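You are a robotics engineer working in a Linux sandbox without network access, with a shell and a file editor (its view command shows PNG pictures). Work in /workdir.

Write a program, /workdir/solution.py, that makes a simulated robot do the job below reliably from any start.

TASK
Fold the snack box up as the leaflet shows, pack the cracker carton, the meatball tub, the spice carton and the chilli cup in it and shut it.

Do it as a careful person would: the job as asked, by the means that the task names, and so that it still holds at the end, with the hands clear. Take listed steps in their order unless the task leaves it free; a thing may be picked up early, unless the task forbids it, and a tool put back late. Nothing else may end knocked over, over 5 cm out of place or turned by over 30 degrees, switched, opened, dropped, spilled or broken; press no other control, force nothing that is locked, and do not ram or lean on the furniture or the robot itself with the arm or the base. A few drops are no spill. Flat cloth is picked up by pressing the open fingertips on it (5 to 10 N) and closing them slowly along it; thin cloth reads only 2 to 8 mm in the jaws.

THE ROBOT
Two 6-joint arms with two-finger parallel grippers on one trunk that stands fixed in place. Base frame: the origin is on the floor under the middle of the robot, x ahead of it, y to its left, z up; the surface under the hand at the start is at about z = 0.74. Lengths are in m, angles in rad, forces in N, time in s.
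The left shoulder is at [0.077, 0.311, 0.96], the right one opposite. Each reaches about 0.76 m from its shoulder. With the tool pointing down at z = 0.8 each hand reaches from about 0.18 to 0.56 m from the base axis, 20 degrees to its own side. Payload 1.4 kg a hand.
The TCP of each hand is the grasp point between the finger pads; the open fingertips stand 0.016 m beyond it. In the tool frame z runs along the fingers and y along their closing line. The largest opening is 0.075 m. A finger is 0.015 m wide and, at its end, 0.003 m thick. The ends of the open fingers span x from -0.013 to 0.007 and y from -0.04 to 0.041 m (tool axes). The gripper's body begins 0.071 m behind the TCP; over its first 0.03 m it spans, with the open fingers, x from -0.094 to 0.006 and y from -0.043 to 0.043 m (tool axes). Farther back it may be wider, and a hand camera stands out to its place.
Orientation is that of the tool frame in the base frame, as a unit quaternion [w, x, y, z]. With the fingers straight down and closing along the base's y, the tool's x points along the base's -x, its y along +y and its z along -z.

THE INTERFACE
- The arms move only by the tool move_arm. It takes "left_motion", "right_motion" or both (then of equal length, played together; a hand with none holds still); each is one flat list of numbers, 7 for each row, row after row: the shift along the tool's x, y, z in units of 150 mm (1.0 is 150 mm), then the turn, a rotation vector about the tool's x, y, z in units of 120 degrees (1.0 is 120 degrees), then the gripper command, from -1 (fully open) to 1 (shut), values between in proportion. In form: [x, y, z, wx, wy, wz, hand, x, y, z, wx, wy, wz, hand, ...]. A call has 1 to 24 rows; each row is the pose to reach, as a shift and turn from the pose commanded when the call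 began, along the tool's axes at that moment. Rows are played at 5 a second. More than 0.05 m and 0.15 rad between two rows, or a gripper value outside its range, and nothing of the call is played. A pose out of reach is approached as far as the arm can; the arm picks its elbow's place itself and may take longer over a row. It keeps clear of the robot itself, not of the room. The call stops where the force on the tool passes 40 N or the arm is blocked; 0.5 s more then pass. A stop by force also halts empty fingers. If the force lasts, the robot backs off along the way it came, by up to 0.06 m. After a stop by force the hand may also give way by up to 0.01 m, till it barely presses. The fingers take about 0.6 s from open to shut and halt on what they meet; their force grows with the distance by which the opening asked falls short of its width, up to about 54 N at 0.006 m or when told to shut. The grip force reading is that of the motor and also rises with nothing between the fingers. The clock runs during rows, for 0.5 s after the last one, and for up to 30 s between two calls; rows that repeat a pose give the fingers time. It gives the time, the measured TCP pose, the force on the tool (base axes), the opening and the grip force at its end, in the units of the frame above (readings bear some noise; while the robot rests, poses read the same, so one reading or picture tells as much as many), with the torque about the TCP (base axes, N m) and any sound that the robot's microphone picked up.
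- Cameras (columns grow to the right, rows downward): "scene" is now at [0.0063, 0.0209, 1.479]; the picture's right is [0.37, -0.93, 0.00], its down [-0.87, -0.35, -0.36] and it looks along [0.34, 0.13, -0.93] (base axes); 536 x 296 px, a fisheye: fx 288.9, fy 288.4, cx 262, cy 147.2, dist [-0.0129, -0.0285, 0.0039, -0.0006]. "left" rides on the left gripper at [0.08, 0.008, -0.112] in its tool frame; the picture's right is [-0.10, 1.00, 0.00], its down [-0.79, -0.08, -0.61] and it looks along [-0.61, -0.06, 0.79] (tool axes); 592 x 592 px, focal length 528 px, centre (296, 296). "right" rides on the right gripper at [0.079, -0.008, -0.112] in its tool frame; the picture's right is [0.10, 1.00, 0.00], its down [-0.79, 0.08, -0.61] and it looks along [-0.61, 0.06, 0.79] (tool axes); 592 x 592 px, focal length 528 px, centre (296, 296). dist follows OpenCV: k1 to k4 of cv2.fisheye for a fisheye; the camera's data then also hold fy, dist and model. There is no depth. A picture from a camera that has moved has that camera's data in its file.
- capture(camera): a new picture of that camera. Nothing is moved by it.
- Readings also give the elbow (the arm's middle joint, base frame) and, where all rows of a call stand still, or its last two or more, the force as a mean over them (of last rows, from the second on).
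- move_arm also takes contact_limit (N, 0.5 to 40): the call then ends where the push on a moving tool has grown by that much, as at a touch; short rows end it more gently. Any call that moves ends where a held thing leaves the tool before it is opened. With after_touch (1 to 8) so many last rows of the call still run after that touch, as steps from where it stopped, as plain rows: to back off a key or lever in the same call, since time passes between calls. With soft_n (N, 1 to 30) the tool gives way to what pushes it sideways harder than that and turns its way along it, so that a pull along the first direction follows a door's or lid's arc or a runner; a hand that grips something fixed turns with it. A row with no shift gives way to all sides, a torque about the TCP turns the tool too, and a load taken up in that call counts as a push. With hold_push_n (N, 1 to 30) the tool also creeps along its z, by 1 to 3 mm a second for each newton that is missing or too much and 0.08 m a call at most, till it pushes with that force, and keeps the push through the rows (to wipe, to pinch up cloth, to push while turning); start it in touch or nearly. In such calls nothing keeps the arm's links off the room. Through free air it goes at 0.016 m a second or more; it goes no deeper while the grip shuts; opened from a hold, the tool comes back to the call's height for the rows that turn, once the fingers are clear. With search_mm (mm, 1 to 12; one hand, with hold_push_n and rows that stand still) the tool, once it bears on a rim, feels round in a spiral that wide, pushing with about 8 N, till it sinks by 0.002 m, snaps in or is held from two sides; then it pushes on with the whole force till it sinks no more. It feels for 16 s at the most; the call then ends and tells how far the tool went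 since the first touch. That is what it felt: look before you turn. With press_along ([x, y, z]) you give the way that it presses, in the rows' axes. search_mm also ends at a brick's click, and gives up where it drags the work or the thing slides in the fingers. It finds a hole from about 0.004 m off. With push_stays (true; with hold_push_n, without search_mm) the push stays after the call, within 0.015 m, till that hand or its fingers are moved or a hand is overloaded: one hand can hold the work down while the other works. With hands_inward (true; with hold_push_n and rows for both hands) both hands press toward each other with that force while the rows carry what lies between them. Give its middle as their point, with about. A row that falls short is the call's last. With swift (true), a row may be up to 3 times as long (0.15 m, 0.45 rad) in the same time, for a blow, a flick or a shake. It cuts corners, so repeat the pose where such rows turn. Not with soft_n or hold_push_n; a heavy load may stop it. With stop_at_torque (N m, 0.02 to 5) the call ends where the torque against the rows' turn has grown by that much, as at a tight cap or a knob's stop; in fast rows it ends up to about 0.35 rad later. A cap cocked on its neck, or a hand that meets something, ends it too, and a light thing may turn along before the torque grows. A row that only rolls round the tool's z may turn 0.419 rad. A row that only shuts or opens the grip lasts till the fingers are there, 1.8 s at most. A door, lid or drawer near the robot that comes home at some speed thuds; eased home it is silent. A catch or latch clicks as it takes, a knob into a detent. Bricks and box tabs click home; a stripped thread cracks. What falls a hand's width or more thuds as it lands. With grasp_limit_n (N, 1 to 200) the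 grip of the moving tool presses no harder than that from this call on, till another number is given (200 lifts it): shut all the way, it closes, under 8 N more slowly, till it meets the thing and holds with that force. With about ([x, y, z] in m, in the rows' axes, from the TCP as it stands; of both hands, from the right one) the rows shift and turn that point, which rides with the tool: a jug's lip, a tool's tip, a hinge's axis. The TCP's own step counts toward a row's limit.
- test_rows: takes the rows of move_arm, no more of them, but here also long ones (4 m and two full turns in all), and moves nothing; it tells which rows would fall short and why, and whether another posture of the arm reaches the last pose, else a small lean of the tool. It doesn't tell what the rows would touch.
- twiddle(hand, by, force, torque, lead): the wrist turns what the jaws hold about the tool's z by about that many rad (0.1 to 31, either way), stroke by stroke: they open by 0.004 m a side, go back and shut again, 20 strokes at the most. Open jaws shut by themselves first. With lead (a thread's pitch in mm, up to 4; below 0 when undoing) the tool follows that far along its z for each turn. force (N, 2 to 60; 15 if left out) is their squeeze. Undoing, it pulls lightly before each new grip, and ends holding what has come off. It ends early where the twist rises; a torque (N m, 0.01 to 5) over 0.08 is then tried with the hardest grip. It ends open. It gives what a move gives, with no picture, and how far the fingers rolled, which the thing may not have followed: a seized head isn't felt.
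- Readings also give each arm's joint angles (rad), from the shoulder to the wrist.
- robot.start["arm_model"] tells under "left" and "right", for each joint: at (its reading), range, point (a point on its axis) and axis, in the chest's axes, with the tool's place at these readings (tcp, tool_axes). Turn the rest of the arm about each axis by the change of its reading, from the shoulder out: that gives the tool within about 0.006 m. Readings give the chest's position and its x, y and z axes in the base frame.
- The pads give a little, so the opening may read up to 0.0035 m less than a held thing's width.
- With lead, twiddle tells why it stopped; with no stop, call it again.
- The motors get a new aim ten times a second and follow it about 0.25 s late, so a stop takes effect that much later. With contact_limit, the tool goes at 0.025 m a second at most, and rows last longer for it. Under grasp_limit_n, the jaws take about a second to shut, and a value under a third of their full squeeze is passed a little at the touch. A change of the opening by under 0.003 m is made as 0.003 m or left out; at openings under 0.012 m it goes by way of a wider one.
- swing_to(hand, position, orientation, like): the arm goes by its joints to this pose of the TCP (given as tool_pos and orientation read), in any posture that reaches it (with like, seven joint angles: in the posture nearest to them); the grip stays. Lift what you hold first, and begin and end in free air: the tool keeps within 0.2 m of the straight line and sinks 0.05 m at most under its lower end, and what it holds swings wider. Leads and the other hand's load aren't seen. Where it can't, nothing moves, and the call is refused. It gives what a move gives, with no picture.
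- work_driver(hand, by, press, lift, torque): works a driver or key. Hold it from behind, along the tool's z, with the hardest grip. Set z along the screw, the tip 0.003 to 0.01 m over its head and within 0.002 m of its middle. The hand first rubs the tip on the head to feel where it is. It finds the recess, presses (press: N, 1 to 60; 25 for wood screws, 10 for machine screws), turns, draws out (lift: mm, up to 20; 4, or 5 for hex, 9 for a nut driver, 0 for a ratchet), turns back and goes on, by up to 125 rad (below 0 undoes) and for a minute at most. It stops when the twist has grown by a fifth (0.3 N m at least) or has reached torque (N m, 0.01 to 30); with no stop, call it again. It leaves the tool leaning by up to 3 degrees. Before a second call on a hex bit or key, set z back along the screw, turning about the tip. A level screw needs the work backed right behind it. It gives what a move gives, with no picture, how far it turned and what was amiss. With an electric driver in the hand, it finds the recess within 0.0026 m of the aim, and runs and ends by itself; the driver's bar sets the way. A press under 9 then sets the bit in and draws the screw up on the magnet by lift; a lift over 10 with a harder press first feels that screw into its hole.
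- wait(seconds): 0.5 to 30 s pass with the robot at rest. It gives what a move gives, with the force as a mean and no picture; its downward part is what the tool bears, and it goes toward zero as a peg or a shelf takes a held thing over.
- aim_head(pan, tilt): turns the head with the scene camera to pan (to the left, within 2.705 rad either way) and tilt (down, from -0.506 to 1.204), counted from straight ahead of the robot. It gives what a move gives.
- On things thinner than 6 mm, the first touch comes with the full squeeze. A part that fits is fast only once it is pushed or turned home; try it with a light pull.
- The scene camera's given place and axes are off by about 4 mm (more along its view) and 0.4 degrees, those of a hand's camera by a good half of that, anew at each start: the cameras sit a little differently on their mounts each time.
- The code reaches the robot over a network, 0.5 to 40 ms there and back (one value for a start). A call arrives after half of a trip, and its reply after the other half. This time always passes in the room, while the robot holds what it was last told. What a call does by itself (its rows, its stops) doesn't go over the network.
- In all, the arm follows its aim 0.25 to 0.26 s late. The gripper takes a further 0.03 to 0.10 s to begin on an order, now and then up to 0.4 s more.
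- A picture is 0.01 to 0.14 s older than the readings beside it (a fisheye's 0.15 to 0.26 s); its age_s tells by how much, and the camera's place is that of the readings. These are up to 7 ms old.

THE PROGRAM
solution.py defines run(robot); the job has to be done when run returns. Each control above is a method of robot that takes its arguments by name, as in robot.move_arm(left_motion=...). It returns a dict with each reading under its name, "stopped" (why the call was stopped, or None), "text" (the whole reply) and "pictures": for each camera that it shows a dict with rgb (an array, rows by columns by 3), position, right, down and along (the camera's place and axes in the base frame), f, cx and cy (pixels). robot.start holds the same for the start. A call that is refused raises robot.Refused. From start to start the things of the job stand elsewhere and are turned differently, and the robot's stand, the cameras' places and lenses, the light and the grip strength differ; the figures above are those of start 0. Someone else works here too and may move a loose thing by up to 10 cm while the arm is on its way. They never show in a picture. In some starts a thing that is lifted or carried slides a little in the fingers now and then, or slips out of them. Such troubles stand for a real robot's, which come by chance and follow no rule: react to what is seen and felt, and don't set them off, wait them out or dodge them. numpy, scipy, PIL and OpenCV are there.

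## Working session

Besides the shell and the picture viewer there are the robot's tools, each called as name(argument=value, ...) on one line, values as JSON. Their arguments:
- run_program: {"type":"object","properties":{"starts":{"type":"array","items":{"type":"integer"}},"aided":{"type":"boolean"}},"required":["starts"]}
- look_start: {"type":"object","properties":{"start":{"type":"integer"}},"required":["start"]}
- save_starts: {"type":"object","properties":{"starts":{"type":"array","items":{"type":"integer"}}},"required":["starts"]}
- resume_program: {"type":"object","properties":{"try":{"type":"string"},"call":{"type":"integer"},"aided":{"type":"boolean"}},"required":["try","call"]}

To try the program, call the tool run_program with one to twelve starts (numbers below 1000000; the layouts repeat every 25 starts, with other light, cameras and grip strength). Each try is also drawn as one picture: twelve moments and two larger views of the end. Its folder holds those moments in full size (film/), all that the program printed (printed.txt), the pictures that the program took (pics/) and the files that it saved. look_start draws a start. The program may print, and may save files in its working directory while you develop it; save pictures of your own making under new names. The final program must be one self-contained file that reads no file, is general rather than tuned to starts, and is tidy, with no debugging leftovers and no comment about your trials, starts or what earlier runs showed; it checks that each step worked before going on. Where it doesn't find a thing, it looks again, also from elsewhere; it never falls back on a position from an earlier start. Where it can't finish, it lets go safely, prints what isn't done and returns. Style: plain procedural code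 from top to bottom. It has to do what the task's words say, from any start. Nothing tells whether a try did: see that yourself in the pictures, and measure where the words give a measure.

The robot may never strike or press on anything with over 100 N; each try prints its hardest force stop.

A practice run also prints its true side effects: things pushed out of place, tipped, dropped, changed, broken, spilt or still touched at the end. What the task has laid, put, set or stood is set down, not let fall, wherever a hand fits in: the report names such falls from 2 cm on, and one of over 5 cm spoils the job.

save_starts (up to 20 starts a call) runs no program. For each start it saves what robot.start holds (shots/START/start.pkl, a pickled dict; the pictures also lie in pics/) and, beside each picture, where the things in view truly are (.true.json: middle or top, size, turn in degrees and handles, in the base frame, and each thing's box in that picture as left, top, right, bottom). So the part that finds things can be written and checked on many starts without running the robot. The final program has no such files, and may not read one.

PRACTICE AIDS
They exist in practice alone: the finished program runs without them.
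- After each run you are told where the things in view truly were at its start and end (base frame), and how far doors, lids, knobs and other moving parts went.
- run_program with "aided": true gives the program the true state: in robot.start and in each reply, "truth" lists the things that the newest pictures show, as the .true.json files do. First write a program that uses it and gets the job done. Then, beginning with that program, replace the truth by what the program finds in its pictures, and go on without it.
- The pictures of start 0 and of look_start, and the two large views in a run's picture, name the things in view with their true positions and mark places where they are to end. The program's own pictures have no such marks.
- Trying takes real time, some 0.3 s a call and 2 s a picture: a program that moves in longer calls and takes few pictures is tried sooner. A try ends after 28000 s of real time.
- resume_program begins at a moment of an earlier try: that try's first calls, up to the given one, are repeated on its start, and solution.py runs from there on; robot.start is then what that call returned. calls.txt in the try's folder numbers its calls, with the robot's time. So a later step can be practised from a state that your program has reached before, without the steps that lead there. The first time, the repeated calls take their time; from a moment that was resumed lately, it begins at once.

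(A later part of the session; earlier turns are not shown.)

run_program(starts=[34,28,31,48,35,36], aided=true)

```text
start 34: the program ran to its end; ended at 1966 s after 965 calls; force stops 0; side effects: none; picture: runs/108_start34/film.png
truly, at the start (base frame, m): snack box middle [0.341, -0.143, 0.741], turned -165.0 degrees; cracker carton middle [0.436, 0.145, 0.761], turned 178.0 degrees; snack box inside top [0.341, -0.145, 0.743], turned -165.0 degrees; meatball tub middle [0.502, 0.348, 0.762], turned 178.0 degrees; spice carton middle [0.498, 0.218, 0.76], turned 178.0 degrees; chilli cup middle [0.425, 0.285, 0.761], turned 178.0 degrees; snack box front wall middle [0.313, -0.04, 0.741], turned to -0.0 degrees (shut 90.0, open 0.0); snack box wall top middle [0.306, -0.014, 0.741], turned to -0.0 degrees (shut 90.0, open 0.0); snack box inner wall middle [0.299, 0.013, 0.741], turned to 0.0 degrees (shut 90.0, open 0.0); snack box right front ear middle [0.201, -0.069, 0.741], turned to -0.0 degrees (shut 90.0, open 0.0); snack box right side middle [0.229, -0.173, 0.741], turned to 0.0 degrees (shut 90.0, open 0.0); snack box left front ear middle [0.425, -0.009, 0.741], turned to -0.0 degrees (shut 90.0, open 0.0); snack box left side middle [0.453, -0.113, 0.741], turned to 0.0 degrees (shut 90.0, open 0.0); snack box back wall middle [0.368, -0.246, 0.741], turned to -0.0 degrees (shut 90.0, open 0.0); snack box right back ear middle [0.256, -0.275, 0.741], turned to 0.0 degrees (shut 90.0, open 0.0); snack box left back ear middle [0.48, -0.215, 0.741], turned to 0.0 degrees (shut 90.0, open 0.0)
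truly, at the end (base frame, m): snack box middle [0.351, -0.138, 0.741], turned -175.0 degrees; cracker carton middle [0.315, -0.175, 0.755], turned 96.0 degrees; snack box inside top [0.351, -0.14, 0.743], turned -175.0 degrees; meatball tub middle [0.394, -0.173, 0.756], turned 103.0 degrees; spice carton middle [0.388, -0.107, 0.754], turned 96.0 degrees; chilli cup middle [0.308, -0.114, 0.755], turned 129.0 degrees; goods board middle [0.464, 0.249, 0.746], turned 178.0 degrees; snack box right back ear middle [0.294, -0.222, 0.766], turned to 89.5 degrees (shut 90.0, open 0.0)
truly, parts that move: snack box front wall turns from 90 (shut) to 0 (open) degrees: -0 at the start, -1.8 to 91 on the way, 89.4 at the end; snack box wall top turns from 90 (shut) to 0 (open) degrees: -0 at the start, -0.3 to 97.3 on the way, 88.5 at the end; snack box inner wall turns from 90 (shut) to 0 (open) degrees: 0 at the start, -0.1 to 109.3 on the way, 90.7 at the end; snack box right front ear turns from 90 (shut) to 0 (open) degrees: -0 at the start, -15.9 to 113.9 on the way, 89.6 at the end; snack box right side turns from 90 (shut) to 0 (open) degrees: 0 at the start, 0 to 144.4 on the way, 89.7 at the end; snack box left front ear turns from 90 (shut) to 0 (open) degrees: -0 at the start, -10.6 to 116 on the way, 89.6 at the end; snack box left side turns from 90 (shut) to 0 (open) degrees: 0 at the start, 0 to 142.1 on the way, 89.7 at the end; snack box back wall turns from 90 (shut) to 0 (open) degrees: -0 at the start, -2.1 to 91.1 on the way, 87.6 at the end

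start 28: the program ran to its end; ended at 2100 s after 1016 calls; force stops 0; side effects: none; picture: runs/108_start28/film.png
truly, at the start (base frame, m): snack box middle [0.348, -0.163, 0.741], turned -177.0 degrees; cracker carton middle [0.586, 0.137, 0.761], turned -99.0 degrees; snack box inside top [0.349, -0.165, 0.743], turned -177.0 degrees; meatball tub middle [0.393, 0.229, 0.762], turned -99.0 degrees; spice carton middle [0.521, 0.208, 0.76], turned -99.0 degrees; chilli cup middle [0.445, 0.144, 0.761], turned -99.0 degrees; goods board middle [0.486, 0.178, 0.746], turned -99.0 degrees; snack box right side middle [0.232, -0.169, 0.741], turned to 0.0 degrees (shut 90.0, open 0.0); snack box inner wall middle [0.341, -0.002, 0.741], turned to -0.0 degrees (shut 90.0, open 0.0); snack box front wall middle [0.343, -0.057, 0.741], turned to -0.0 degrees (shut 90.0, open 0.0); snack box right front ear middle [0.227, -0.062, 0.741], turned to -0.0 degrees (shut 90.0, open 0.0); snack box wall top middle [0.342, -0.029, 0.741], turned to -0.0 degrees (shut 90.0, open 0.0); snack box back wall middle [0.354, -0.269, 0.741], turned to -0.0 degrees (shut 90.0, open 0.0); snack box right back ear middle [0.238, -0.274, 0.741], turned to 0.0 degrees (shut 90.0, open 0.0); snack box left side middle [0.464, -0.158, 0.741], turned to 0.0 degrees (shut 90.0, open 0.0); snack box left front ear middle [0.459, -0.05, 0.741], turned to -0.0 degrees (shut 90.0, open 0.0)
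truly, at the end (base frame, m): snack box middle [0.366, -0.149, 0.741], turned -175.0 degrees; cracker carton middle [0.33, -0.186, 0.755], turned -169.0 degrees; snack box inside top [0.366, -0.151, 0.743], turned -175.0 degrees; meatball tub middle [0.411, -0.186, 0.756], turned -153.0 degrees; spice carton middle [0.406, -0.122, 0.754], turned -175.0 degrees; chilli cup middle [0.332, -0.127, 0.755], turned -147.0 degrees; snack box right back ear middle [0.309, -0.233, 0.766], turned to 89.5 degrees (shut 90.0, open 0.0)
truly, parts that move: snack box right side turns from 90 (shut) to 0 (open) degrees: 0 at the start, 0 to 143.2 on the way, 89.7 at the end; snack box inner wall turns from 90 (shut) to 0 (open) degrees: -0 at the start, -0 to 108.4 on the way, 92.8 at the end; snack box front wall turns from 90 (shut) to 0 (open) degrees: -0 at the start, -0.2 to 90.7 on the way, 89.4 at the end; snack box right front ear turns from 90 (shut) to 0 (open) degrees: -0 at the start, -13.3 to 115 on the way, 89.6 at the end; snack box wall top turns from 90 (shut) to 0 (open) degrees: -0 at the start, -0.1 to 97 on the way, 86.3 at the end; snack box back wall turns from 90 (shut) to 0 (open) degrees: -0 at the start, -2 to 90.6 on the way, 87.6 at the end; snack box right back ear turns from 90 (shut) to 0 (open) degrees: 0 at the start, -13.4 to 172 on the way, 89.5 at the end; snack box left side turns from 90 (shut) to 0 (open) degrees: 0 at the start, 0 to 143.3 on the way, 91.3 at the end

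start 31: the program ran to its end; ended at 2713 s after 1342 calls; force stops 1, the hardest at 40 N; side effects: none; picture: runs/108_start31/film.png
truly, at the start (base frame, m): snack box middle [0.338, -0.075, 0.741], turned -160.0 degrees; cracker carton middle [0.463, 0.372, 0.761], turned 5.0 degrees; snack box inside top [0.338, -0.077, 0.743], turned -160.0 degrees; meatball tub middle [0.42, 0.163, 0.762], turned 5.0 degrees; spice carton middle [0.409, 0.292, 0.76], turned 5.0 degrees; chilli cup middle [0.489, 0.234, 0.761], turned 5.0 degrees; snack box front wall middle [0.301, 0.024, 0.741], turned to -0.0 degrees (shut 90.0, open 0.0); snack box wall top middle [0.291, 0.05, 0.741], turned to -0.0 degrees (shut 90.0, open 0.0); snack box right front ear middle [0.191, -0.015, 0.741], turned to -0.0 degrees (shut 90.0, open 0.0); snack box inner wall middle [0.281, 0.076, 0.741], turned to 0.0 degrees (shut 90.0, open 0.0); snack box right side middle [0.229, -0.116, 0.741], turned to 0.0 degrees (shut 90.0, open 0.0); snack box left front ear middle [0.409, 0.066, 0.741], turned to -0.0 degrees (shut 90.0, open 0.0); snack box left side middle [0.447, -0.035, 0.741], turned to 0.0 degrees (shut 90.0, open 0.0); snack box back wall middle [0.375, -0.175, 0.741], turned to -0.0 degrees (shut 90.0, open 0.0); snack box right back ear middle [0.266, -0.215, 0.741], turned to 0.0 degrees (shut 90.0, open 0.0); snack box left back ear middle [0.483, -0.134, 0.741], turned to 0.0 degrees (shut 90.0, open 0.0)
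truly, at the end (base frame, m): snack box middle [0.373, -0.138, 0.741], turned -179.0 degrees; cracker carton middle [0.328, -0.174, 0.755], turned -90.0 degrees; goods board middle [0.447, 0.265, 0.746], turned 5.0 degrees; snack box right back ear middle [0.309, -0.217, 0.766], turned to 89.4 degrees (shut 90.0, open 0.0)
truly, parts that move: snack box front wall turns from 90 (shut) to 0 (open) degrees: -0 at the start, -1.5 to 90.6 on the way, 89.4 at the end; snack box wall top turns from 90 (shut) to 0 (open) degrees: -0 at the start, -0.1 to 97.3 on the way, 94 at the end; snack box right front ear turns from 90 (shut) to 0 (open) degrees: -0 at the start, -13.7 to 106.2 on the way, 89.6 at the end; snack box inner wall turns from 90 (shut) to 0 (open) degrees: 0 at the start, 0 to 108.4 on the way, 85.2 at the end; snack box right side turns from 90 (shut) to 0 (open) degrees: 0 at the start, 0 to 143.5 on the way, 89.8 at the end; snack box left front ear turns from 90 (shut) to 0 (open) degrees: -0 at the start, -10.9 to 116.3 on the way, 89.6 at the end; snack box left side turns from 90 (shut) to 0 (open) degrees: 0 at the start, 0 to 142.3 on the way, 89.7 at the end; snack box back wall turns from 90 (shut) to 0 (open) degrees: -0 at the start, -2.3 to 91 on the way, 86.9 at the end

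start 48: the program ran to its end; ended at 1833 s after 891 calls; force stops 0; side effects: none; picture: runs/108_start48/film.png
truly, at the start (base frame, m): snack box middle [0.412, -0.288, 0.741], turned 179.0 degrees; cracker carton middle [0.489, 0.187, 0.761], turned 2.0 degrees; snack box inside top [0.412, -0.289, 0.743], turned 179.0 degrees; meatball tub middle [0.436, -0.02, 0.762], turned 2.0 degrees; spice carton middle [0.432, 0.11, 0.76], turned 2.0 degrees; chilli cup middle [0.509, 0.048, 0.761], turned 2.0 degrees; snack box right front ear middle [0.299, -0.177, 0.741], turned to -0.0 degrees (shut 90.0, open 0.0); snack box right side middle [0.296, -0.285, 0.741], turned to 0.0 degrees (shut 90.0, open 0.0); snack box front wall middle [0.415, -0.182, 0.741], turned to -0.0 degrees (shut 90.0, open 0.0); snack box wall top middle [0.415, -0.154, 0.741], turned to -0.0 degrees (shut 90.0, open 0.0); snack box inner wall middle [0.416, -0.126, 0.741], turned to 0.0 degrees (shut 90.0, open 0.0); snack box right back ear middle [0.293, -0.391, 0.741], turned to 0.0 degrees (shut 90.0, open 0.0); snack box left front ear middle [0.531, -0.183, 0.741], turned to -0.0 degrees (shut 90.0, open 0.0); snack box back wall middle [0.409, -0.394, 0.741], turned to -0.0 degrees (shut 90.0, open 0.0); snack box left side middle [0.528, -0.291, 0.741], turned to 0.0 degrees (shut 90.0, open 0.0); goods board middle [0.468, 0.081, 0.746], turned 2.0 degrees
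truly, at the end (base frame, m): snack box middle [0.373, -0.165, 0.741], turned -177.0 degrees; cracker carton middle [0.334, -0.196, 0.755], turned -86.0 degrees; snack box inside top [0.373, -0.166, 0.743], turned -177.0 degrees; meatball tub middle [0.411, -0.197, 0.756], turned -16.0 degrees; spice carton middle [0.41, -0.133, 0.754], turned 4.0 degrees; chilli cup middle [0.333, -0.136, 0.755], turned -46.0 degrees; snack box right back ear middle [0.313, -0.247, 0.766], turned to 89.6 degrees (shut 90.0, open 0.0)
truly, parts that move: snack box right front ear turns from 90 (shut) to 0 (open) degrees: -0 at the start, -10.8 to 115.3 on the way, 89.6 at the end; snack box right side turns from 90 (shut) to 0 (open) degrees: 0 at the start, 0 to 141.9 on the way, 89.7 at the end; snack box front wall turns from 90 (shut) to 0 (open) degrees: -0 at the start, -0.9 to 90.6 on the way, 89.5 at the end; snack box wall top turns from 90 (shut) to 0 (open) degrees: -0 at the start, -0.1 to 97.2 on the way, 82.3 at the end; snack box inner wall turns from 90 (shut) to 0 (open) degrees: 0 at the start, 0 to 109 on the way, 96.8 at the end; snack box right back ear turns from 90 (shut) to 0 (open) degrees: 0 at the start, -10.9 to 172 on the way, 89.6 at the end; snack box left front ear turns from 90 (shut) to 0 (open) degrees: -0 at the start, -11.7 to 115.9 on the way, 89.6 at the end; snack box back wall turns from 90 (shut) to 0 (open) degrees: -0 at the start, -2.1 to 90.6 on the way, 87.6 at the end

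start 35: the program ran to its end; ended at 1485 s after 687 calls; force stops 0; side effects: none; picture: runs/108_start35/film.png
truly, at the start (base frame, m): snack box middle [0.435, -0.17, 0.741], turned 175.0 degrees; cracker carton middle [0.682, 0.206, 0.761], turned -81.0 degrees; meatball tub middle [0.47, 0.232, 0.762], turned -81.0 degrees; spice carton middle [0.598, 0.253, 0.76], turned -81.0 degrees; chilli cup middle [0.547, 0.168, 0.761], turned -81.0 degrees; snack box right front ear middle [0.329, -0.053, 0.741], turned to -0.0 degrees (shut 90.0, open 0.0); snack box right side middle [0.319, -0.159, 0.741], turned to 0.0 degrees (shut 90.0, open 0.0); snack box right back ear middle [0.309, -0.265, 0.741], turned to 0.0 degrees (shut 90.0, open 0.0); snack box front wall middle [0.444, -0.064, 0.741], turned to -0.0 degrees (shut 90.0, open 0.0); snack box wall top middle [0.447, -0.037, 0.741], turned to -0.0 degrees (shut 90.0, open 0.0); snack box inner wall middle [0.449, -0.009, 0.741], turned to 0.0 degrees (shut 90.0, open 0.0); snack box back wall middle [0.425, -0.276, 0.741], turned to -0.0 degrees (shut 90.0, open 0.0); snack box right lid wing middle [0.31, -0.37, 0.741], turned to 0.0 degrees (shut 90.0, open 0.0); snack box left front ear middle [0.56, -0.074, 0.741], turned to -0.0 degrees (shut 90.0, open 0.0); snack box left side middle [0.55, -0.181, 0.741], turned to 0.0 degrees (shut 90.0, open 0.0); snack box lid middle [0.416, -0.377, 0.741], turned to 0.0 degrees (shut 90.0, open 0.0)
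truly, at the end (base frame, m): snack box middle [0.427, -0.199, 0.741], turned 177.0 degrees; cracker carton middle [0.682, 0.206, 0.761], turned -81.0 degrees; snack box inside top [0.427, -0.2, 0.743], turned 177.0 degrees; meatball tub middle [0.47, 0.232, 0.762], turned -81.0 degrees; spice carton middle [0.598, 0.253, 0.76], turned -81.0 degrees; chilli cup middle [0.547, 0.168, 0.761], turned -81.0 degrees; snack box lid flap middle [0.417, -0.409, 0.913], turned to -1.4 degrees (shut 90.0, open 0.0); snack box right lid wing middle [0.322, -0.346, 0.839], turned to 54.3 degrees (shut 90.0, open 0.0); snack box lid middle [0.419, -0.362, 0.829], turned to 36.8 degrees (shut 90.0, open 0.0); snack box left lid wing middle [0.506, -0.351, 0.84], turned to 91.0 degrees (shut 90.0, open 0.0)
truly, parts that move: snack box right front ear turns from 90 (shut) to 0 (open) degrees: -0 at the start, -9.5 to 115.4 on the way, 89.6 at the end; snack box right side turns from 90 (shut) to 0 (open) degrees: 0 at the start, 0 to 141.3 on the way, 89 at the end; snack box right back ear turns from 90 (shut) to 0 (open) degrees: 0 at the start, -9.6 to 172 on the way, 91.4 at the end; snack box front wall turns from 90 (shut) to 0 (open) degrees: -0 at the start, -1.7 to 91.1 on the way, 89.4 at the end; snack box wall top turns from 90 (shut) to 0 (open) degrees: -0 at the start, -0.2 to 97.1 on the way, 83.2 at the end; snack box inner wall turns from 90 (shut) to 0 (open) degrees: 0 at the start, 0 to 106.8 on the way, 95.9 at the end; snack box back wall turns from 90 (shut) to 0 (open) degrees: -0 at the start, -2 to 69.8 on the way, 24.1 at the end; snack box right lid wing turns from 90 (shut) to 0 (open) degrees: 0 at the start, -0.2 to 65.6 on the way, 54.3 at the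 end

start 36: the program ran to its end; ended at 1194 s after 565 calls; force stops 1, the hardest at 40 N; side effects: none; picture: runs/108_start36/film.png
truly, at the start (base frame, m): snack box middle [0.398, -0.169, 0.741], turned 176.0 degrees; cracker carton middle [0.569, 0.106, 0.761], turned -114.0 degrees; snack box inside top [0.398, -0.171, 0.743], turned 176.0 degrees; meatball tub middle [0.406, 0.244, 0.762], turned -114.0 degrees; spice carton middle [0.525, 0.191, 0.76], turned -114.0 degrees; chilli cup middle [0.435, 0.149, 0.761], turned -114.0 degrees; snack box right front ear middle [0.29, -0.053, 0.741], turned to -0.0 degrees (shut 90.0, open 0.0); snack box front wall middle [0.406, -0.063, 0.741], turned to -0.0 degrees (shut 90.0, open 0.0); snack box right side middle [0.282, -0.16, 0.741], turned to 0.0 degrees (shut 90.0, open 0.0); snack box wall top middle [0.408, -0.035, 0.741], turned to -0.0 degrees (shut 90.0, open 0.0); snack box inner wall middle [0.41, -0.008, 0.741], turned to -0.0 degrees (shut 90.0, open 0.0); snack box right back ear middle [0.274, -0.266, 0.741], turned to 0.0 degrees (shut 90.0, open 0.0); snack box left front ear middle [0.521, -0.071, 0.741], turned to -0.0 degrees (shut 90.0, open 0.0); snack box back wall middle [0.39, -0.275, 0.741], turned to -0.0 degrees (shut 90.0, open 0.0); snack box left side middle [0.514, -0.178, 0.741], turned to 0.0 degrees (shut 90.0, open 0.0); snack box left back ear middle [0.505, -0.283, 0.741], turned to 0.0 degrees (shut 90.0, open 0.0)
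truly, at the end (base frame, m): snack box middle [0.364, -0.216, 0.742], turned -179.0 degrees; cracker carton middle [0.569, 0.106, 0.761], turned -114.0 degrees; snack box inside top [0.364, -0.217, 0.743], turned -179.0 degrees; meatball tub middle [0.406, 0.244, 0.762], turned -114.0 degrees; spice carton middle [0.525, 0.191, 0.76], turned -114.0 degrees; chilli cup middle [0.435, 0.149, 0.761], turned -114.0 degrees; snack box right lid wing middle [0.262, -0.428, 0.742], turned to 0.1 degrees (shut 90.0, open 0.0); snack box lid flap middle [0.369, -0.519, 0.742], turned to 0.5 degrees (shut 90.0, open 0.0); snack box lid middle [0.367, -0.423, 0.741], turned to -0.0 degrees (shut 90.0, open 0.0); snack box right back ear middle [0.273, -0.323, 0.766], turned to -1.0 degrees (shut 90.0, open 0.0); snack box back wall middle [0.366, -0.322, 0.742], turned to -0.0 degrees (shut 90.0, open 0.0); snack box left lid wing middle [0.473, -0.424, 0.742], turned to 0.1 degrees (shut 90.0, open 0.0)
truly, parts that move: snack box right front ear turns from 90 (shut) to 0 (open) degrees: -0 at the start, -12.1 to 114.6 on the way, 89.6 at the end; snack box front wall turns from 90 (shut) to 0 (open) degrees: -0 at the start, -1.5 to 91.2 on the way, 89.5 at the end; snack box right side turns from 90 (shut) to 0 (open) degrees: 0 at the start, -0.1 to 142.7 on the way, 88.9 at the end; snack box wall top turns from 90 (shut) to 0 (open) degrees: -0 at the start, -0.1 to 96.9 on the way, 83.3 at the end; snack box inner wall turns from 90 (shut) to 0 (open) degrees: -0 at the start, -0 to 108.5 on the way, 95.8 at the end; snack box right back ear turns from 90 (shut) to 0 (open) degrees: 0 at the start, -12.3 to 1.2 on the way, -1 at the end; snack box left front ear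 turns from 90 (shut) to 0 (open) degrees: -0 at the start, -12.8 to 115.6 on the way, 89.6 at the end; snack box back wall turns from 90 (shut) to 0 (open) degrees: -0 at the start, -2.2 to 1 on the way, -0 at the end
```

```bash
cd /workdir && for s in 35 36; do echo "== $s"; tail -22 runs/108_start$s/log.txt | cut -c1-230; done
```

```text
== 35
# 267 turn_front_ear near 292 t=638 Sf=80 Sn=79 Eff=76 Efn=75 Ebf=-1 Ebn=-1 box 369 -251 y-5 z1 t0 | off [-0.1  0.8  0.9]  19s
# 292 raise_front_wall 324 t=699 Sf=80 Sn=74 Eff=78 Efn=75 FW=46 WT=1 IW=1 Ebf=-1 Ebn=-1 box 367 -253 y-4 z1 t0 | off [0.5 0.7 0. ]  19s
# 324 shift_box [ 372. -200.    0.] 340 t=733 Sf=79 Sn=74 Eff=76 Efn=75 FW=45 WT=1 IW=1 Ebf=-1 Ebn=-1 box 371 -206 y0 z1 t0 | off [1.3 0.6 0.7]  13s
# 340 roll_front_wall 
  >> 388 roll_front_wall:164>seat_tabs:192 heard: click, click
402 t=819 Sf=89 Sn=89 Eff=90 Efn=90 FW=90 WT=80 IW=99 Ebf=-1 Ebn=-1 box 371 -206 y0 z1 t0 | off [-0.4 -0.1  1.2] {'Sn': -16, 'Efn': -13, 'Eff': -12} 19s
# 402 turn_back_ear far 428 t=880 Sf=89 Sn=89 Eff=90 Efn=90 FW=90 WT=81 IW=98 Ebf=74 Ebn=-1 box 374 -211 y1 z1 t0 | off [ 0.3 -1.   0.4]  17s
# 428 flatten_back_ear far 449 t=926 Sf=89 Sn=89 Eff=90 Efn=90 FW=90 WT=83 IW=96 Ebf=93 Ebn=-1 box 372 -214 y-1 z0 t0 | off [ 1.5 -0.2  0.9]  15s
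# 449 turn_back_ear near 474 t=978 Sf=89 Sn=89 Eff=90 Efn=90 FW=90 WT=83 IW=96 Ebf=93 Ebn=75 box 372 -217 y-1 z1 t0 | off [ 0.4 -0.   0.5]  15s
# 474 flatten_back_ear near 495 t=1024 Sf=89 Sn=89 Eff=90 Efn=90 FW=89 WT=83 IW=96 Ebf=93 Ebn=93 box 379 -222 y1 z1 t0 | off [ 0.2 -0.   0.2]  15s
# 495 raise_back_wall 513 t=1070 Sf=89 Sn=89 Eff=90 Efn=90 FW=90 WT=83 IW=96 Ebf=92 Ebn=91 BW=20 box 382 -217 y1 z0 t0 | off [1.  0.2 0.2] {'LF': -3} 18s
# 513 raise_lid 539 t=1128 Sf=89 Sn=89 Eff=90 Efn=90 FW=89 WT=84 IW=95 Ebf=92 Ebn=91 BW=26 L=37 box 386 -221 y1 z0 t0 | off [ 0.6 -1.8  0.6]  21s
# 539 shift_box [ 375. -200.  -18.] 560 t=1180 Sf=89 Sn=89 Eff=90 Efn=90 FW=89 WT=84 IW=95 Ebf=92 Ebn=91 BW=26 L=36 box 375 -203 y-17 z0 t0 | off [ 1.5 -0.7 -0.1]  22s
# 560 turn_wing far 590 t=1243 Sf=89 Sn=89 Eff=90 Efn=90 FW=89 WT=84 IW=96 Ebf=92 Ebn=91 BW=26 L=35 Wf=54 box 374 -203 y-17 z0 t0 | off [ 0.1  0.3 -0. ]  22s
# 590 flatten_wing far 615 t=1303 Sf=89 Sn=89 Eff=90 Efn=90 FW=89 WT=83 IW=96 Ebf=92 Ebn=91 BW=26 L=37 Wf=91 box 368 -200 y-18 z0 t0 | off [0.8 0.9 0.1]  23s
# 615 shift_box [ 425. -190.   -3.] 633 t=1344 Sf=89 Sn=89 Eff=90 Efn=90 FW=89 WT=83 IW=96 Ebf=92 Ebn=91 BW=25 L=36 Wf=91 box 427 -199 y-3 z0 t0 | off [ 1.7 -1.   0.7]  18s
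# 633 turn_wing near   fit not borne out 3 (750, 917) [('Wn', (57, 80))]
  fit not borne out 5 (1152, 1488) [('Wn', (67, 108))]
  fit not borne out 7 (1634, 2090) [('Wn', (108, 173))]
  fit not borne out 9 (2095, 2634) [('Wn', (137, 209))]
Stopped because the pictures do not show how the box stands - not done: folding it up, packing the goods, shutting it
END 687 t=1485 real 1385s Sf=89 Sn=89 Eff=90 Efn=90 FW=89 WT=83 IW=96 Ebf=92 Ebn=91 BW=24 L=37 Wf=91 Wn=54 LF=-1 box 427 -199 y-3 z0 t0
== 36
109 cal left 11 (2763, 2926) joints [-0.7  0.3 -0.3  0.5 -3.3 -0.3] base [ 3.2  4.2 -0.5] lag [0.1 0.6 0.2 0.3 0.4 0.3] nudge 0.37 49s
132 cal right 11 (1859, 1986) joints [-0.   0.3 -0.5  0.3 -0.4 -3.4] base [ 0.4  4.3 -2.9] lag [0.1 0.5 0.5 0.3 0.3 0.2] nudge 0.36 43s
# 134 lift_side near 169 t=361 Sn=20 Eff=1 Efn=1 Ebn=1 box 396 -239 y0 z1 t0 | off [-0.2  0.1  0.3]  20s
# 169 raise_side near 195 t=424 Sn=80 Eff=1 Efn=-1 Ebn=-1 box 401 -240 y1 z1 t0 | off [0.5 1.  0.6]  20s
# 195 shift_box [ 368. -235.    0.] 211 t=459 Sn=79 Eff=1 Efn=-1 Ebn=-1 box 370 -240 y0 z1 t0 | off [1.6 0.7 0.2]  17s
# 211 lift_side far 243 t=519 Sf=21 Sn=79 Eff=1 Efn=-1 WT=1 Ebf=1 Ebn=-1 box 366 -241 y-2 z1 t0 | off [0.7 0.6 0.4]  18s
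# 243 raise_side far 269 t=581 Sf=80 Sn=79 Eff=-2 Efn=-1 WT=1 Ebf=-2 Ebn=-1 box 361 -242 y-3 z1 t0 | off [ 1.   0.3 -0. ]  17s
# 269 turn_front_ear far 294 t=640 Sf=80 Sn=79 Eff=76 Efn=-1 Ebf=-2 Ebn=-1 box 365 -244 y-3 z1 t0 | off [1.7 0.2 0.7]  19s
# 294 turn_front_ear near 320 t=701 Sf=80 Sn=80 Eff=76 Efn=75 FW=-1 Ebf=-2 Ebn=-1 box 363 -243 y-3 z1 t0 | off [ 0.8  0.1 -0. ]  20s
# 320 raise_front_wall 351 t=760 Sf=80 Sn=75 Eff=77 Efn=75 FW=45 WT=1 IW=1 Ebf=-2 Ebn=-1 box 361 -243 y-3 z1 t0 | off [ 1.4 -0.3  0.4] {'Eff': 13} 21s
# 351 shift_box [ 363. -200.    0.] 367 t=796 Sf=80 Sn=75 Eff=76 Efn=75 FW=44 WT=1 IW=1 Ebf=-2 Ebn=-1 box 364 -208 y0 z1 t0 | off [ 1.1 -0.3  0.2] {'Eff': 15} 16s
# 367 roll_front_wall 
  >> 418 roll_front_wall:164>seat_tabs:192 heard: click, click
436 t=905 Sf=89 Sn=89 Eff=90 Efn=90 FW=90 WT=81 IW=98 Ebf=-2 Ebn=-1 box 363 -208 y0 z1 t0 | off [-0.2 -0.6  0.5] {'Efn': -14} 26s
# 436 turn_back_ear far 462 t=964 Sf=89 Sn=89 Eff=90 Efn=90 FW=90 WT=81 IW=98 Ebf=75 Ebn=-1 box 363 -211 y0 z1 t0 | off [0.7 0.1 0.2]  16s
# 462 flatten_back_ear far 483 t=1011 Sf=92 Sn=89 Eff=90 Efn=90 FW=90 WT=81 IW=98 Ebf=58 Ebn=-1 box 364 -213 y0 z1 t0 | off [ 0.4 -0.5  0.4]  16s
# 483 flatten_back_ear far 504 t=1058 Sf=89 Sn=89 Eff=90 Efn=90 FW=90 WT=82 IW=98 Ebf=75 Ebn=-1 box 377 -215 y8 z1 t0 | off [ 0.9 -1.   0.7]  14s
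# 504 shift_box [ 363. -215.    0.] 520 t=1091 Sf=90 Sn=89 Eff=90 Efn=90 FW=90 WT=82 IW=98 Ebf=75 Ebn=-1 box 365 -216 y1 z1 t0 | off [ 0.7 -0.9  0.3]  14s
# 520 flatten_back_ear far 541 t=1137 Sf=90 Sn=89 Eff=90 Efn=90 FW=90 WT=83 IW=96 Ebf=58 Ebn=-1 box 364 -214 y1 z1 t0 | off [ 1.7 -1.5  0.3]  17s
# 541 flatten_back_ear far 563 t=1190 Sf=92 Sn=89 Eff=90 Efn=90 FW=90 WT=83 IW=96 Ebf=58 Ebn=-1 box 364 -216 y1 z1 t0 | off [1.6 0.6 0.3]  18s
Stopped because the far back ear does not stay folded - not done: folding it up, packing the goods, shutting it
END 565 t=1194 real 1137s Sf=92 Sn=89 Eff=90 Efn=90 FW=90 WT=83 IW=96 Ebf=58 Ebn=-1 box 364 -216 y1 z1 t0
```

```bash
cd /workdir && cat tools/ls2.py; for s in 34 28 48 31; do echo "== $s"; grep -c . runs/108_start$s/log.txt; grep -E "Trying|>>|not borne|Stopped|END|cover|FAIL|\{" runs/108_start$s/log.txt | cut -c1-220 | tail -40; done
```

```text
"ls2.py RUN [starts]: one line per attempt with only what changed; troubles kept"
import sys,glob,re
for d in sorted(glob.glob(f'/workdir/runs/{sys.argv[1]}_start*'),key=lambda d:int(d.split('start')[-1])):
    if len(sys.argv)>2 and sys.argv[2]!='-' and d.split('start')[-1] not in sys.argv[2].split(','): continue
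    lo=int(sys.argv[3]) if len(sys.argv)>3 else 0; hi=int(sys.argv[4]) if len(sys.argv)>4 else 1e9
    print('==',d.split('_')[-1]); was={}; out=[]; n=0
    for l in open(d+'/log.txt'):
        l=l.strip(); m=re.match(r'(?:# |>> )?(\d+) ',l)
        if m: n=int(m[1])
        if not l or ' cal ' in l or ' packed ' in l or 'not borne' in l and not l.startswith('#') and 't=' not in l: continue
        m=re.search(r'(\d+) t=\d+ (.*?)box (\S+ \S+ y\S+) z\S+ t\S+( \| off \[(.*?)\] (\{.*\})?)?',l)
        if m:
            A={k:int(v) for k,v in re.findall(r'(\w+)=(-?\d+)',m[2])}; ch=' '.join(f'{k}{A.get(k,0)}' for k in {**was,**A} if abs(A.get(k,0)-was.get(k,0))>2); was={k:(A.get(k,0) if abs(A.get(k,0)-was.get(k,0))>2 else was.get(k,0)) for k in {**was,**A}}
            off=[float(x) for x in m[5].split()] if m[5] else [0]; err={k:v for k,v in eval(m[6] or '{}').items() if abs(v)>6}
            l=l[:m.start()]+ch+(' @'+m[3] if re.search('shift_box|carry|slide|END',l) else '')+(' OFF%s'%off if max(map(abs,off))>4 else '')+(' ERR%s'%err if err else '')
        if ' sight ' in l:
            s=re.search(r'sight (\w+) (\S+)(.*)',l); e=re.search(r'err \[(.*?)\]',l)
            if float(s[2])>0.66 and e and max(abs(float(x)) for x in e[1].split())<5: continue
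        l=re.sub(r'\[.*?\] ?(?=.*@)','',l) if re.search('shift_box|carry|slide',l) else l
        l=re.sub(r'stopped in row \d+ |; the commanded pose.*| \(the readings are.*| \(hand on something.*|the (left|right|left or right) arm stopped.*','',l); l=re.sub(r'fit not borne out.*?\]','?',l).replace('Trying again: the','T:').replace('# ','').replace("'",'').replace('front_','f').replace('back_','b').replace('flatten_','fl_').replace('turn_','t_').replace('raise_','r_')
        if lo<=n<=hi and 'heard: click' not in l: out.append(re.sub(r' +',' ',l)[:150])
    print(' ; '.join(out))
== 34
66
# 145 raise_side near 171 t=378 Sn=80 Eff=1 Efn=-4 Ebn=-4 box 400 -233 y3 z1 t0 | off [0.3 1.7 0. ] {'Efn': 4} 20s
  >> 397 roll_front_wall:164>seat_tabs:192 heard: click, click
411 t=840 Sf=89 Sn=89 Eff=90 Efn=90 FW=90 WT=81 IW=98 Ebn=-4 box 371 -202 y0 z1 t0 | off [-0.9  0.  -0.4] {'Sn': -18, 'Efn': -14, 'Eff': -12, 'Ebn': 5} 22s
# 411 turn_back_ear far 437 t=903 Sf=89 Sn=89 Eff=90 Efn=90 FW=90 WT=81 IW=98 Ebf=76 Ebn=-4 box 374 -205 y1 z1 t0 | off [-0.4 -1.4  0.1] {'Ebn': 4} 16s
# 646 turn_wing near   fit not borne out 3 (800, 1028) [('Wn', (82, 120))]
# 683 flatten_wing near 707 t=1524 Sf=89 Sn=89 Eff=90 Efn=90 FW=89 WT=83 IW=96 Ebf=90 Ebn=91 BW=30 L=40 Wf=91 Wn=92 LF=1 box 429 -189 y-3 z0 t0 | off [0.3 0.7 0.2] {'LF': -3} 20s
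# 735 shift_box [ 372. -160.    4.] 755 t=1637 Sf=89 Sn=89 Eff=90 Efn=90 FW=90 WT=83 IW=96 Ebf=90 Ebn=91 BW=27 L=40 Wf=91 Wn=92 LF=58 box 378 -158 y2 z0 t0 | off [-0.  -0.4  0.2] {'Wf': -3} 20s
# 839 shut_lid Trying again: something is in the left or right hand's way
893 t=1867 Sf=89 Sn=89 Eff=90 Efn=90 FW=89 WT=88 IW=91 Ebf=91 Ebn=92 BW=50 L=44 Wf=91 Wn=92 LF=45 box 353 -148 y4 z0 t0 | off [-0.2 -1.1  0.1] {'WT': -7, 'IW': 7} 30s
# 893 shut_lid 963 t=1961 Sf=90 Sn=90 Eff=90 Efn=90 FW=89 WT=88 IW=91 Ebf=90 Ebn=90 BW=88 L=95 Wf=91 Wn=92 LF=85 box 351 -138 y5 z0 t0 | off [-1.1  0.2  0.3] {'Ebn': 4, 'Ebf': 4, 'WT': -7, 'IW': 7} 23s
964 cover 0.917
END 965 t=1961 real 1837s Sf=90 Sn=90 Eff=90 Efn=90 FW=89 WT=88 IW=91 Ebf=90 Ebn=90 BW=88 L=95 Wf=91 Wn=92 LF=85 box 351 -138 y5 z0 t0
== 28
68
  >> 47 bring_to:50>shift_box:188>slide:126 stopped in row 10 (right hand): the held thing left the tool; the commanded pose is now the measured one
# 215 lift_side far 247 t=506 Sf=22 Sn=78 Eff=1 Efn=-2 Ebf=1 Ebn=-2 box 367 -229 y-1 z1 t0 | off [ 1.   0.7 -0.2] {'Efn': 3} 20s
  >> 425 roll_front_wall:164>seat_tabs:192 heard: click, click
443 t=889 Sf=89 Sn=89 Eff=90 Efn=90 FW=90 WT=82 IW=98 Ebf=-2 Ebn=-2 box 360 -193 y0 z1 t0 | off [ 0.3  0.  -0.4] {'Efn': -14, 'Eff': -12} 25s
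# 578 flatten_back_ear near 599 t=1238 Sf=91 Sn=90 Eff=90 Efn=90 FW=89 WT=84 IW=95 Ebf=93 Ebn=93 box 354 -188 y2 z0 t0 | off [ 1.2 -0.5  0.1] {'WT': -3, 'IW': 3} 14s
# 599 raise_back_wall 618 t=1285 Sf=92 Sn=90 Eff=90 Efn=90 FW=89 WT=84 IW=95 Ebf=92 Ebn=92 BW=29 box 354 -192 y3 z0 t0 | off [ 1.  -0.1 -0.9] {'WT': -3, 'IW': 3} 18s
# 618 raise_lid 645 t=1349 Sf=92 Sn=90 Eff=90 Efn=90 FW=89 WT=86 IW=93 Ebf=92 Ebn=92 BW=32 L=38 LF=2 box 357 -189 y4 z0 t0 | off [ 1.1 -1.9 -0.8] {'WT': -5, 'IW': 5} 22s
# 645 shift_box [ 371. -200.  -18.] 665 t=1402 Sf=92 Sn=90 Eff=90 Efn=90 FW=89 WT=86 IW=93 Ebf=92 Ebn=92 BW=32 L=38 LF=2 box 373 -188 y-17 z0 t0 | off [ 1.4 -0.1 -0.9] {'WT': -5, 'IW': 5} 21s
# 665 turn_wing far 697 t=1469 Sf=92 Sn=90 Eff=90 Efn=90 FW=89 WT=86 IW=93 Ebf=92 Ebn=92 BW=32 L=38 Wf=54 LF=2 box 372 -190 y-18 z0 t0 | off [ 0.4 -0.9 -0.3] {'WT': -5, 'IW': 5, 'BW': 5, 'L': -6} 27s
# 697 flatten_wing far 722 t=1529 Sf=92 Sn=90 Eff=90 Efn=90 FW=89 WT=86 IW=93 Ebf=92 Ebn=92 BW=33 L=39 Wf=92 LF=1 box 363 -187 y-19 z0 t0 | off [ 1.   0.7 -0.4] {'WT': -5, 'IW': 5} 19s
# 722 shift_box [ 421. -190.   -3.] 742 t=1578 Sf=91 Sn=90 Eff=90 Efn=90 FW=89 WT=86 IW=93 Ebf=92 Ebn=92 BW=32 L=38 Wf=92 LF=1 box 419 -180 y-3 z0 t0 | off [ 1.6  0.8 -0.6] {'WT': -5, 'IW': 5} 21s
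# 742 turn_wing near   fit not borne out 3 (901, 1108) [('Wn', (78, 166))]
779 t=1660 Sf=91 Sn=90 Eff=90 Efn=90 FW=89 WT=86 IW=93 Ebf=92 Ebn=92 BW=33 L=35 Wf=92 Wn=54 LF=-1 box 419 -181 y-3 z0 t0 | off [ 1.2 -1.3 -0.7] {'WT': -5, 'IW': 5} 38s
# 779 flatten_wing near 805 t=1720 Sf=91 Sn=90 Eff=90 Efn=90 FW=89 WT=86 IW=94 Ebf=92 Ebn=92 BW=32 L=38 Wf=92 Wn=81 LF=1 box 430 -179 y-2 z0 t0 | off [ 0.9  0.4 -0.1] {'WT': -5, 'IW': 5} 20s
# 805 flatten_wing near 830 t=1780 Sf=91 Sn=90 Eff=90 Efn=90 FW=89 WT=85 IW=94 Ebf=92 Ebn=92 BW=34 L=39 Wf=92 Wn=91 LF=1 box 434 -180 y0 z0 t0 | off [ 1.9 -0.1 -0.1] {'WT': -4, 'IW': 4} 22s
# 830 turn_flap 857 t=1838 Sf=91 Sn=90 Eff=90 Efn=90 FW=89 WT=85 IW=94 Ebf=92 Ebn=92 BW=33 L=40 Wf=92 Wn=91 LF=56 box 435 -181 y1 z0 t0 | off [ 0.5 -0.3 -1. ] {'WT': -4, 'IW': 4} 22s
# 857 shift_box [ 368. -160.    4.] 876 t=1884 Sf=92 Sn=90 Eff=90 Efn=90 FW=89 WT=85 IW=94 Ebf=92 Ebn=92 BW=32 L=39 Wf=92 Wn=91 LF=56 box 369 -153 y4 z0 t0 | off [ 2.  -1.8 -1. ] {'WT': -4, 'IW': 4} 19s
# 951 shut_lid 1014 t=2096 Sf=91 Sn=90 Eff=90 Efn=90 FW=89 WT=86 IW=93 Ebf=90 Ebn=90 BW=88 L=95 Wf=91 Wn=91 LF=85 box 366 -149 y5 z0 t0 | off [ 0.4 -0.6 -0.3] {'WT': -5, 'IW': 5, 'L': -4, 'LF': -12} 20s
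1015 cover 0.917
END 1016 t=2096 real 1893s Sf=91 Sn=90 Eff=90 Efn=90 FW=89 WT=86 IW=93 Ebf=90 Ebn=90 BW=88 L=95 Wf=91 Wn=91 LF=85 box 366 -149 y5 z0 t0
== 48
60
# 302 raise_front_wall 333 t=723 Sf=80 Sn=75 Eff=77 Efn=76 FW=44 WT=5 IW=1 Ebf=-1 Ebn=-1 box 375 -308 y-3 z1 t0 | off [1.3 0.9 0.3] {'WT': -4} 18s
# 333 shift_box [ 372. -200.    0.] 349 t=758 Sf=79 Sn=75 Eff=76 Efn=76 FW=43 WT=5 IW=1 Ebf=-1 Ebn=-1 box 374 -207 y0 z1 t0 | off [1.7 0.5 0.3] {'WT': -3} 14s
  >> 401 roll_front_wall:164>seat_tabs:192 heard: click, click
415 t=850 Sf=89 Sn=89 Eff=90 Efn=90 FW=90 WT=81 IW=98 Ebn=-1 box 374 -209 y0 z1 t0 | off [1.  0.3 0.6] {'Sn': -20, 'Efn': -13, 'Eff': -13, 'Ebn': 3} 19s
# 822 shut_lid 889 t=1828 Sf=90 Sn=90 Eff=90 Efn=90 FW=90 WT=82 IW=97 Ebf=90 Ebn=90 BW=88 L=95 Wf=91 Wn=89 LF=85 box 373 -165 y3 z0 t0 | off [1.  0.9 0.4] {'Ebn': 5, 'Ebf': 5, 'L': 9, 'LF': -21, 'Wn': -4} 22s
890 cover 0.922
END 891 t=1828 real 1663s Sf=90 Sn=90 Eff=90 Efn=90 FW=90 WT=82 IW=97 Ebf=90 Ebn=90 BW=88 L=95 Wf=91 Wn=89 LF=85 box 373 -165 y3 z0 t0
== 31
81
  >> 397 roll_front_wall:164>seat_tabs:192 heard: click, click
411 t=835 Sf=89 Sn=89 Eff=90 Efn=90 FW=90 WT=81 IW=98 Ebn=-2 box 379 -192 y0 z1 t0 | off [-1.3 -0.   0.2] {'Sn': -18, 'Efn': -13, 'Eff': -13, 'Ebn': 4} 21s
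# 459 turn_back_ear near   fit not borne out 3 (822, 1034) [('Ebn', (61, 109))]
# 609 flatten_wing far 634 t=1352 Sf=90 Sn=89 Eff=90 Efn=90 FW=90 WT=82 IW=96 Ebf=91 Ebn=90 BW=34 L=38 Wf=91 LF=1 box 377 -189 y-19 z0 t0 | off [ 1.1 -0.5  0.5] {'BW': 4, 'L': -4} 21s
# 654 turn_wing near   fit not borne out 3 (829, 1083) [('Wn', (82, 117))]
# 739 shift_box [ 372. -160.    4.] 759 t=1648 Sf=90 Sn=89 Eff=90 Efn=90 FW=90 WT=83 IW=96 Ebf=91 Ebn=90 BW=31 L=38 Wf=91 Wn=91 LF=56 box 384 -152 y3 z0 t0 | off [ 1.6 -1.2  0.3] {'Wf': -4} 23s
# 836 shut_lid 901 t=1869 Sf=90 Sn=89 Eff=90 Efn=90 FW=89 WT=89 IW=90 Ebf=92 Ebn=92 BW=49 L=40 Wf=91 Wn=91 LF=54 box 388 -72 y-5 z0 t0 | off [ 0.5 -0.5  0.7] {'WT': -8, 'IW': 8} 23s
# 901 shift_box [ 370. -168.    3.] 920 t=1922 Sf=90 Sn=89 Eff=90 Efn=90 FW=89 WT=89 IW=90 Ebf=92 Ebn=91 BW=28 L=36 Wf=91 Wn=91 LF=60 box 378 -148 y3 z0 t0 | off [1.5 0.3 0.2] {'WT': -8, 'IW': 8, 'LF': -6, 'Wf': -3} 21s
# 920 shut_lid 982 t=2009 Sf=90 Sn=89 Eff=90 Efn=90 FW=89 WT=89 IW=90 Ebf=92 Ebn=92 BW=49 L=40 Wf=91 Wn=91 LF=60 box 372 -63 y-2 z0 t0 | off [ 2.2 -1.6  0.1] {'WT': -8, 'IW': 8} 25s
# 982 shift_box [ 370. -168.    3.] 1001 t=2058 Sf=91 Sn=89 Eff=90 Efn=90 FW=89 WT=89 IW=90 Ebf=92 Ebn=92 BW=7 L=36 Wf=77 Wn=91 LF=60 box 358 -70 y-5 z0 t0 | off [ 1.1  2.2 -0.3] {'Ebf': -5, 'WT': -8, 'IW': 8, 'BW': 10, 
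# 1001 shift_box [ 370. -168.    3.] 1020 t=2101 Sf=90 Sn=89 Eff=90 Efn=90 FW=89 WT=89 IW=90 Ebf=92 Ebn=92 BW=7 L=36 Wf=77 Wn=91 LF=60 box 373 -154 y3 z0 t0 | off [ 0.6  0.1 -0. ] {'WT': -8, 'IW': 8, 'LF': -5} 19s
# 1020 shut_lid 1084 t=2196 Sf=90 Sn=90 Eff=90 Efn=90 FW=89 WT=94 IW=85 Ebf=91 Ebn=91 BW=47 L=52 Wf=77 Wn=91 LF=59 box 380 -74 y1 z0 t0 | off [-0.5  0.5 -1. ] {'WT': -13, 'IW': 13, 'LF': 9} 34s
# 1084 shift_box [ 375. -200.  -18.]   bip [(29, 63)] [-0.5  0.5 -1. ] Trying again: the box is not where it was
1105 t=2259 Sf=90 Sn=90 Eff=90 Efn=90 FW=89 WT=94 IW=85 Ebf=91 Ebn=91 BW=36 L=52 Wf=74 Wn=91 LF=59 box 380 -74 y1 z0 t0 | off [0.8 0.  0.2] {'WT': -12, 'IW': 13, 'LF': 5} 31s
# 1105 shift_box [ 375. -200.  -18.] 1124 t=2304 Sf=91 Sn=90 Eff=90 Efn=90 FW=89 WT=94 IW=85 Ebf=91 Ebn=91 BW=37 L=50 Wf=74 Wn=91 LF=59 box 380 -186 y-17 z0 t0 | off [ 2.  -2.5 -0.1] {'WT': -12, 'IW': 13, 'LF': 5} 21s
# 1124 flatten_wing far 1148 t=2357 Sf=91 Sn=90 Eff=90 Efn=90 FW=89 WT=93 IW=86 Ebf=91 Ebn=91 BW=38 L=51 Wf=96 Wn=91 LF=40 box 376 -184 y-19 z0 t0 | off [ 1.8 -1.2  0.6] {'WT': -11, 'IW': 12} 26s
  >> 1153 shut_box:156>bring_to:50>shift_box:188>carry:152>take:142 stopped in row 3 (right hand): the force on the tool passed its limit at 40 N (the readings are from after the
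Trying again: the right arm stopped: stopped in row 3 (right hand): the force on the tool passed its limit at 40 N (the readings are from after the stop); the commanded pose is now the measured one
1168 t=2404 Sf=91 Sn=90 Eff=90 Efn=90 FW=89 WT=93 IW=86 Ebf=91 Ebn=91 BW=16 L=47 Wf=94 Wn=91 LF=40 box 376 -184 y-19 z0 t0 | off [ 2.2 -0.4  0.5] {'WT': -11, 'IW': 12, 'LF': -3} 30s
# 1168 shift_box [ 370. -168.    3.] 1188 t=2453 Sf=90 Sn=90 Eff=90 Efn=90 FW=89 WT=93 IW=86 Ebf=91 Ebn=91 BW=16 L=46 Wf=94 Wn=91 LF=40 box 375 -161 y2 z0 t0 | off [ 1.1 -0.5  0.4] {'WT': -11, 'IW': 12, 'LF': -6} 35s
# 1188 turn_flap   fit not borne out 3 (854, 1099) [('LF', (60, 113))]
1222 t=2536 Sf=90 Sn=90 Eff=90 Efn=90 FW=89 WT=93 IW=86 Ebf=91 Ebn=91 BW=14 L=47 Wf=94 Wn=91 LF=56 box 374 -161 y2 z0 t0 | off [ 1.4 -0.9  0.6] {'WT': -11, 'IW': 12} 56s
# 1222 shut_lid Trying again: the flap does not go in
1283 t=2627 Sf=90 Sn=90 Eff=90 Efn=90 FW=89 WT=94 IW=85 Ebf=88 Ebn=89 BW=50 L=54 Wf=94 Wn=91 LF=71 box 372 -137 y0 z0 t0 | off [ 0.6 -0.4  0.3] {'WT': -13, 'IW': 13} 41s
# 1283 shut_lid 1340 t=2709 Sf=90 Sn=90 Eff=90 Efn=90 FW=89 WT=94 IW=85 Ebf=89 Ebn=89 BW=87 L=87 Wf=94 Wn=90 LF=91 box 373 -138 y1 z0 t0 | off [ 1.1  1.1 -0. ] {'Ebn': -4, 'WT': -13, 'IW': 13, 'LF': 6} 30s
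1341 cover 0.920
END 1342 t=2709 real 2697s Sf=90 Sn=90 Eff=90 Efn=90 FW=89 WT=94 IW=85 Ebf=89 Ebn=89 BW=87 L=87 Wf=94 Wn=90 LF=91 box 373 -138 y1 z0 t0
```

```bash
cd /workdir && cat tools/lv.py; python3 tools/lv.py 108 36 462 480 "Ebf Sf" r;  python3 tools/lv.py 108 36 483 500 "Ebf Sf" r; echo; python3 tools/lv.py 108 35 428 445 "Ebf Sf" r
```

```text
"lv.py run start first last [keys] [hands]: per-call view of a log"
import sys,pickle,glob,os; os.environ['DRY']='1'; sys.path[:0]=['/workdir/exp2']
from dev import *
L=pickle.load(open(f'/workdir/runs/{sys.argv[1]}_start{sys.argv[2]}/log.pkl','rb')); a,b=int(sys.argv[3]),int(sys.argv[4])
keys=sys.argv[5].split(',') if len(sys.argv)>5 and sys.argv[5] else []; hs=[h for h in HANDS if h[0] in (sys.argv[6] if len(sys.argv)>6 else 'lr')]
f=lambda v:' '.join('%.0f'%x for x in v); f1=lambda v:' '.join('%.1f'%x for x in v)
for e in L:
    if a<=e['n']<=b and 'hands' in e and not(e['where'].split('>')[-1].startswith(('swing','set_jaws')) and 'arrive' not in e['where']):
        s=f"{e['n']} {e['where'].split('>')[0 if 'bring' not in e['where'] else 1].split(':')[1]}>{e['where'].split('>')[-1][:9]}"
        for h in hs:
            if h in e['moved'] or len(hs)==1:
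                p=e.get('push',{}).get(h); fi=p[2] if p else 0
                s+=f" |{h[0]} {f(e['hands'][h][fi if fi>=0 else 2])}"+(f" ({f(e['hands'][h][fi if fi>=0 else 2]-p[1])}) F {f1(p[0])}" if p else '')+" w%.1f g%.0f"%e['hands'][h][3:]
        if 'snack box' in e['truth']:
            A=true_angles(e['truth']); s+=' | '+' '.join(('%s=%.1f' if k in('WT','IW') else '%s=%.0f')%(k,A.get(NM[k],0)) for k in keys)+' b '+f(true_box(e['truth']))
        if '|l' in s or '|r' in s: print(s)
Traceback (most recent call last):
  File "/workdir/tools/lv.py", line 15, in <module>
    A=true_angles(e['truth']); s+=' | '+' '.join(('%s=%.1f' if k in('WT','IW') else '%s=%.0f')%(k,A.get(NM[k],0)) for k in keys)+' b '+f(true_box(e['truth']))
                                        ~~~~~~~~^^^^^^^^^^^^^^^^^^^^^^^^^^^^^^^^^^^^^^^^^^^^^^^^^^^^^^^^^^^^^^^^^^^^^^^^^^^^^^^^
  File "/workdir/tools/lv.py", line 15, in <genexpr>
    A=true_angles(e['truth']); s+=' | '+' '.join(('%s=%.1f' if k in('WT','IW') else '%s=%.0f')%(k,A.get(NM[k],0)) for k in keys)+' b '+f(true_box(e['truth']))
                                                                                                        ~~^^^
KeyError: 'Ebf Sf'
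Traceback (most recent call last):
  File "/workdir/tools/lv.py", line 15, in <module>
    A=true_angles(e['truth']); s+=' | '+' '.join(('%s=%.1f' if k in('WT','IW') else '%s=%.0f')%(k,A.get(NM[k],0)) for k in keys)+' b '+f(true_box(e['truth']))
                                        ~~~~~~~~^^^^^^^^^^^^^^^^^^^^^^^^^^^^^^^^^^^^^^^^^^^^^^^^^^^^^^^^^^^^^^^^^^^^^^^^^^^^^^^^
  File "/workdir/tools/lv.py", line 15, in <genexpr>
    A=true_angles(e['truth']); s+=' | '+' '.join(('%s=%.1f' if k in('WT','IW') else '%s=%.0f')%(k,A.get(NM[k],0)) for k in keys)+' b '+f(true_box(e['truth']))
                                                                                                        ~~^^^
KeyError: 'Ebf Sf'
Traceback (most recent call last):
  File "/workdir/tools/lv.py", line 15, in <module>
    A=true_angles(e['truth']); s+=' | '+' '.join(('%s=%.1f' if k in('WT','IW') else '%s=%.0f')%(k,A.get(NM[k],0)) for k in keys)+' b '+f(true_box(e['truth']))
                                        ~~~~~~~~^^^^^^^^^^^^^^^^^^^^^^^^^^^^^^^^^^^^^^^^^^^^^^^^^^^^^^^^^^^^^^^^^^^^^^^^^^^^^^^^
  File "/workdir/tools/lv.py", line 15, in <genexpr>
    A=true_angles(e['truth']); s+=' | '+' '.join(('%s=%.1f' if k in('WT','IW') else '%s=%.0f')%(k,A.get(NM[k],0)) for k in keys)+' b '+f(true_box(e['truth']))
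                                                                                                        ~~^^^
KeyError: 'Ebf Sf'
```

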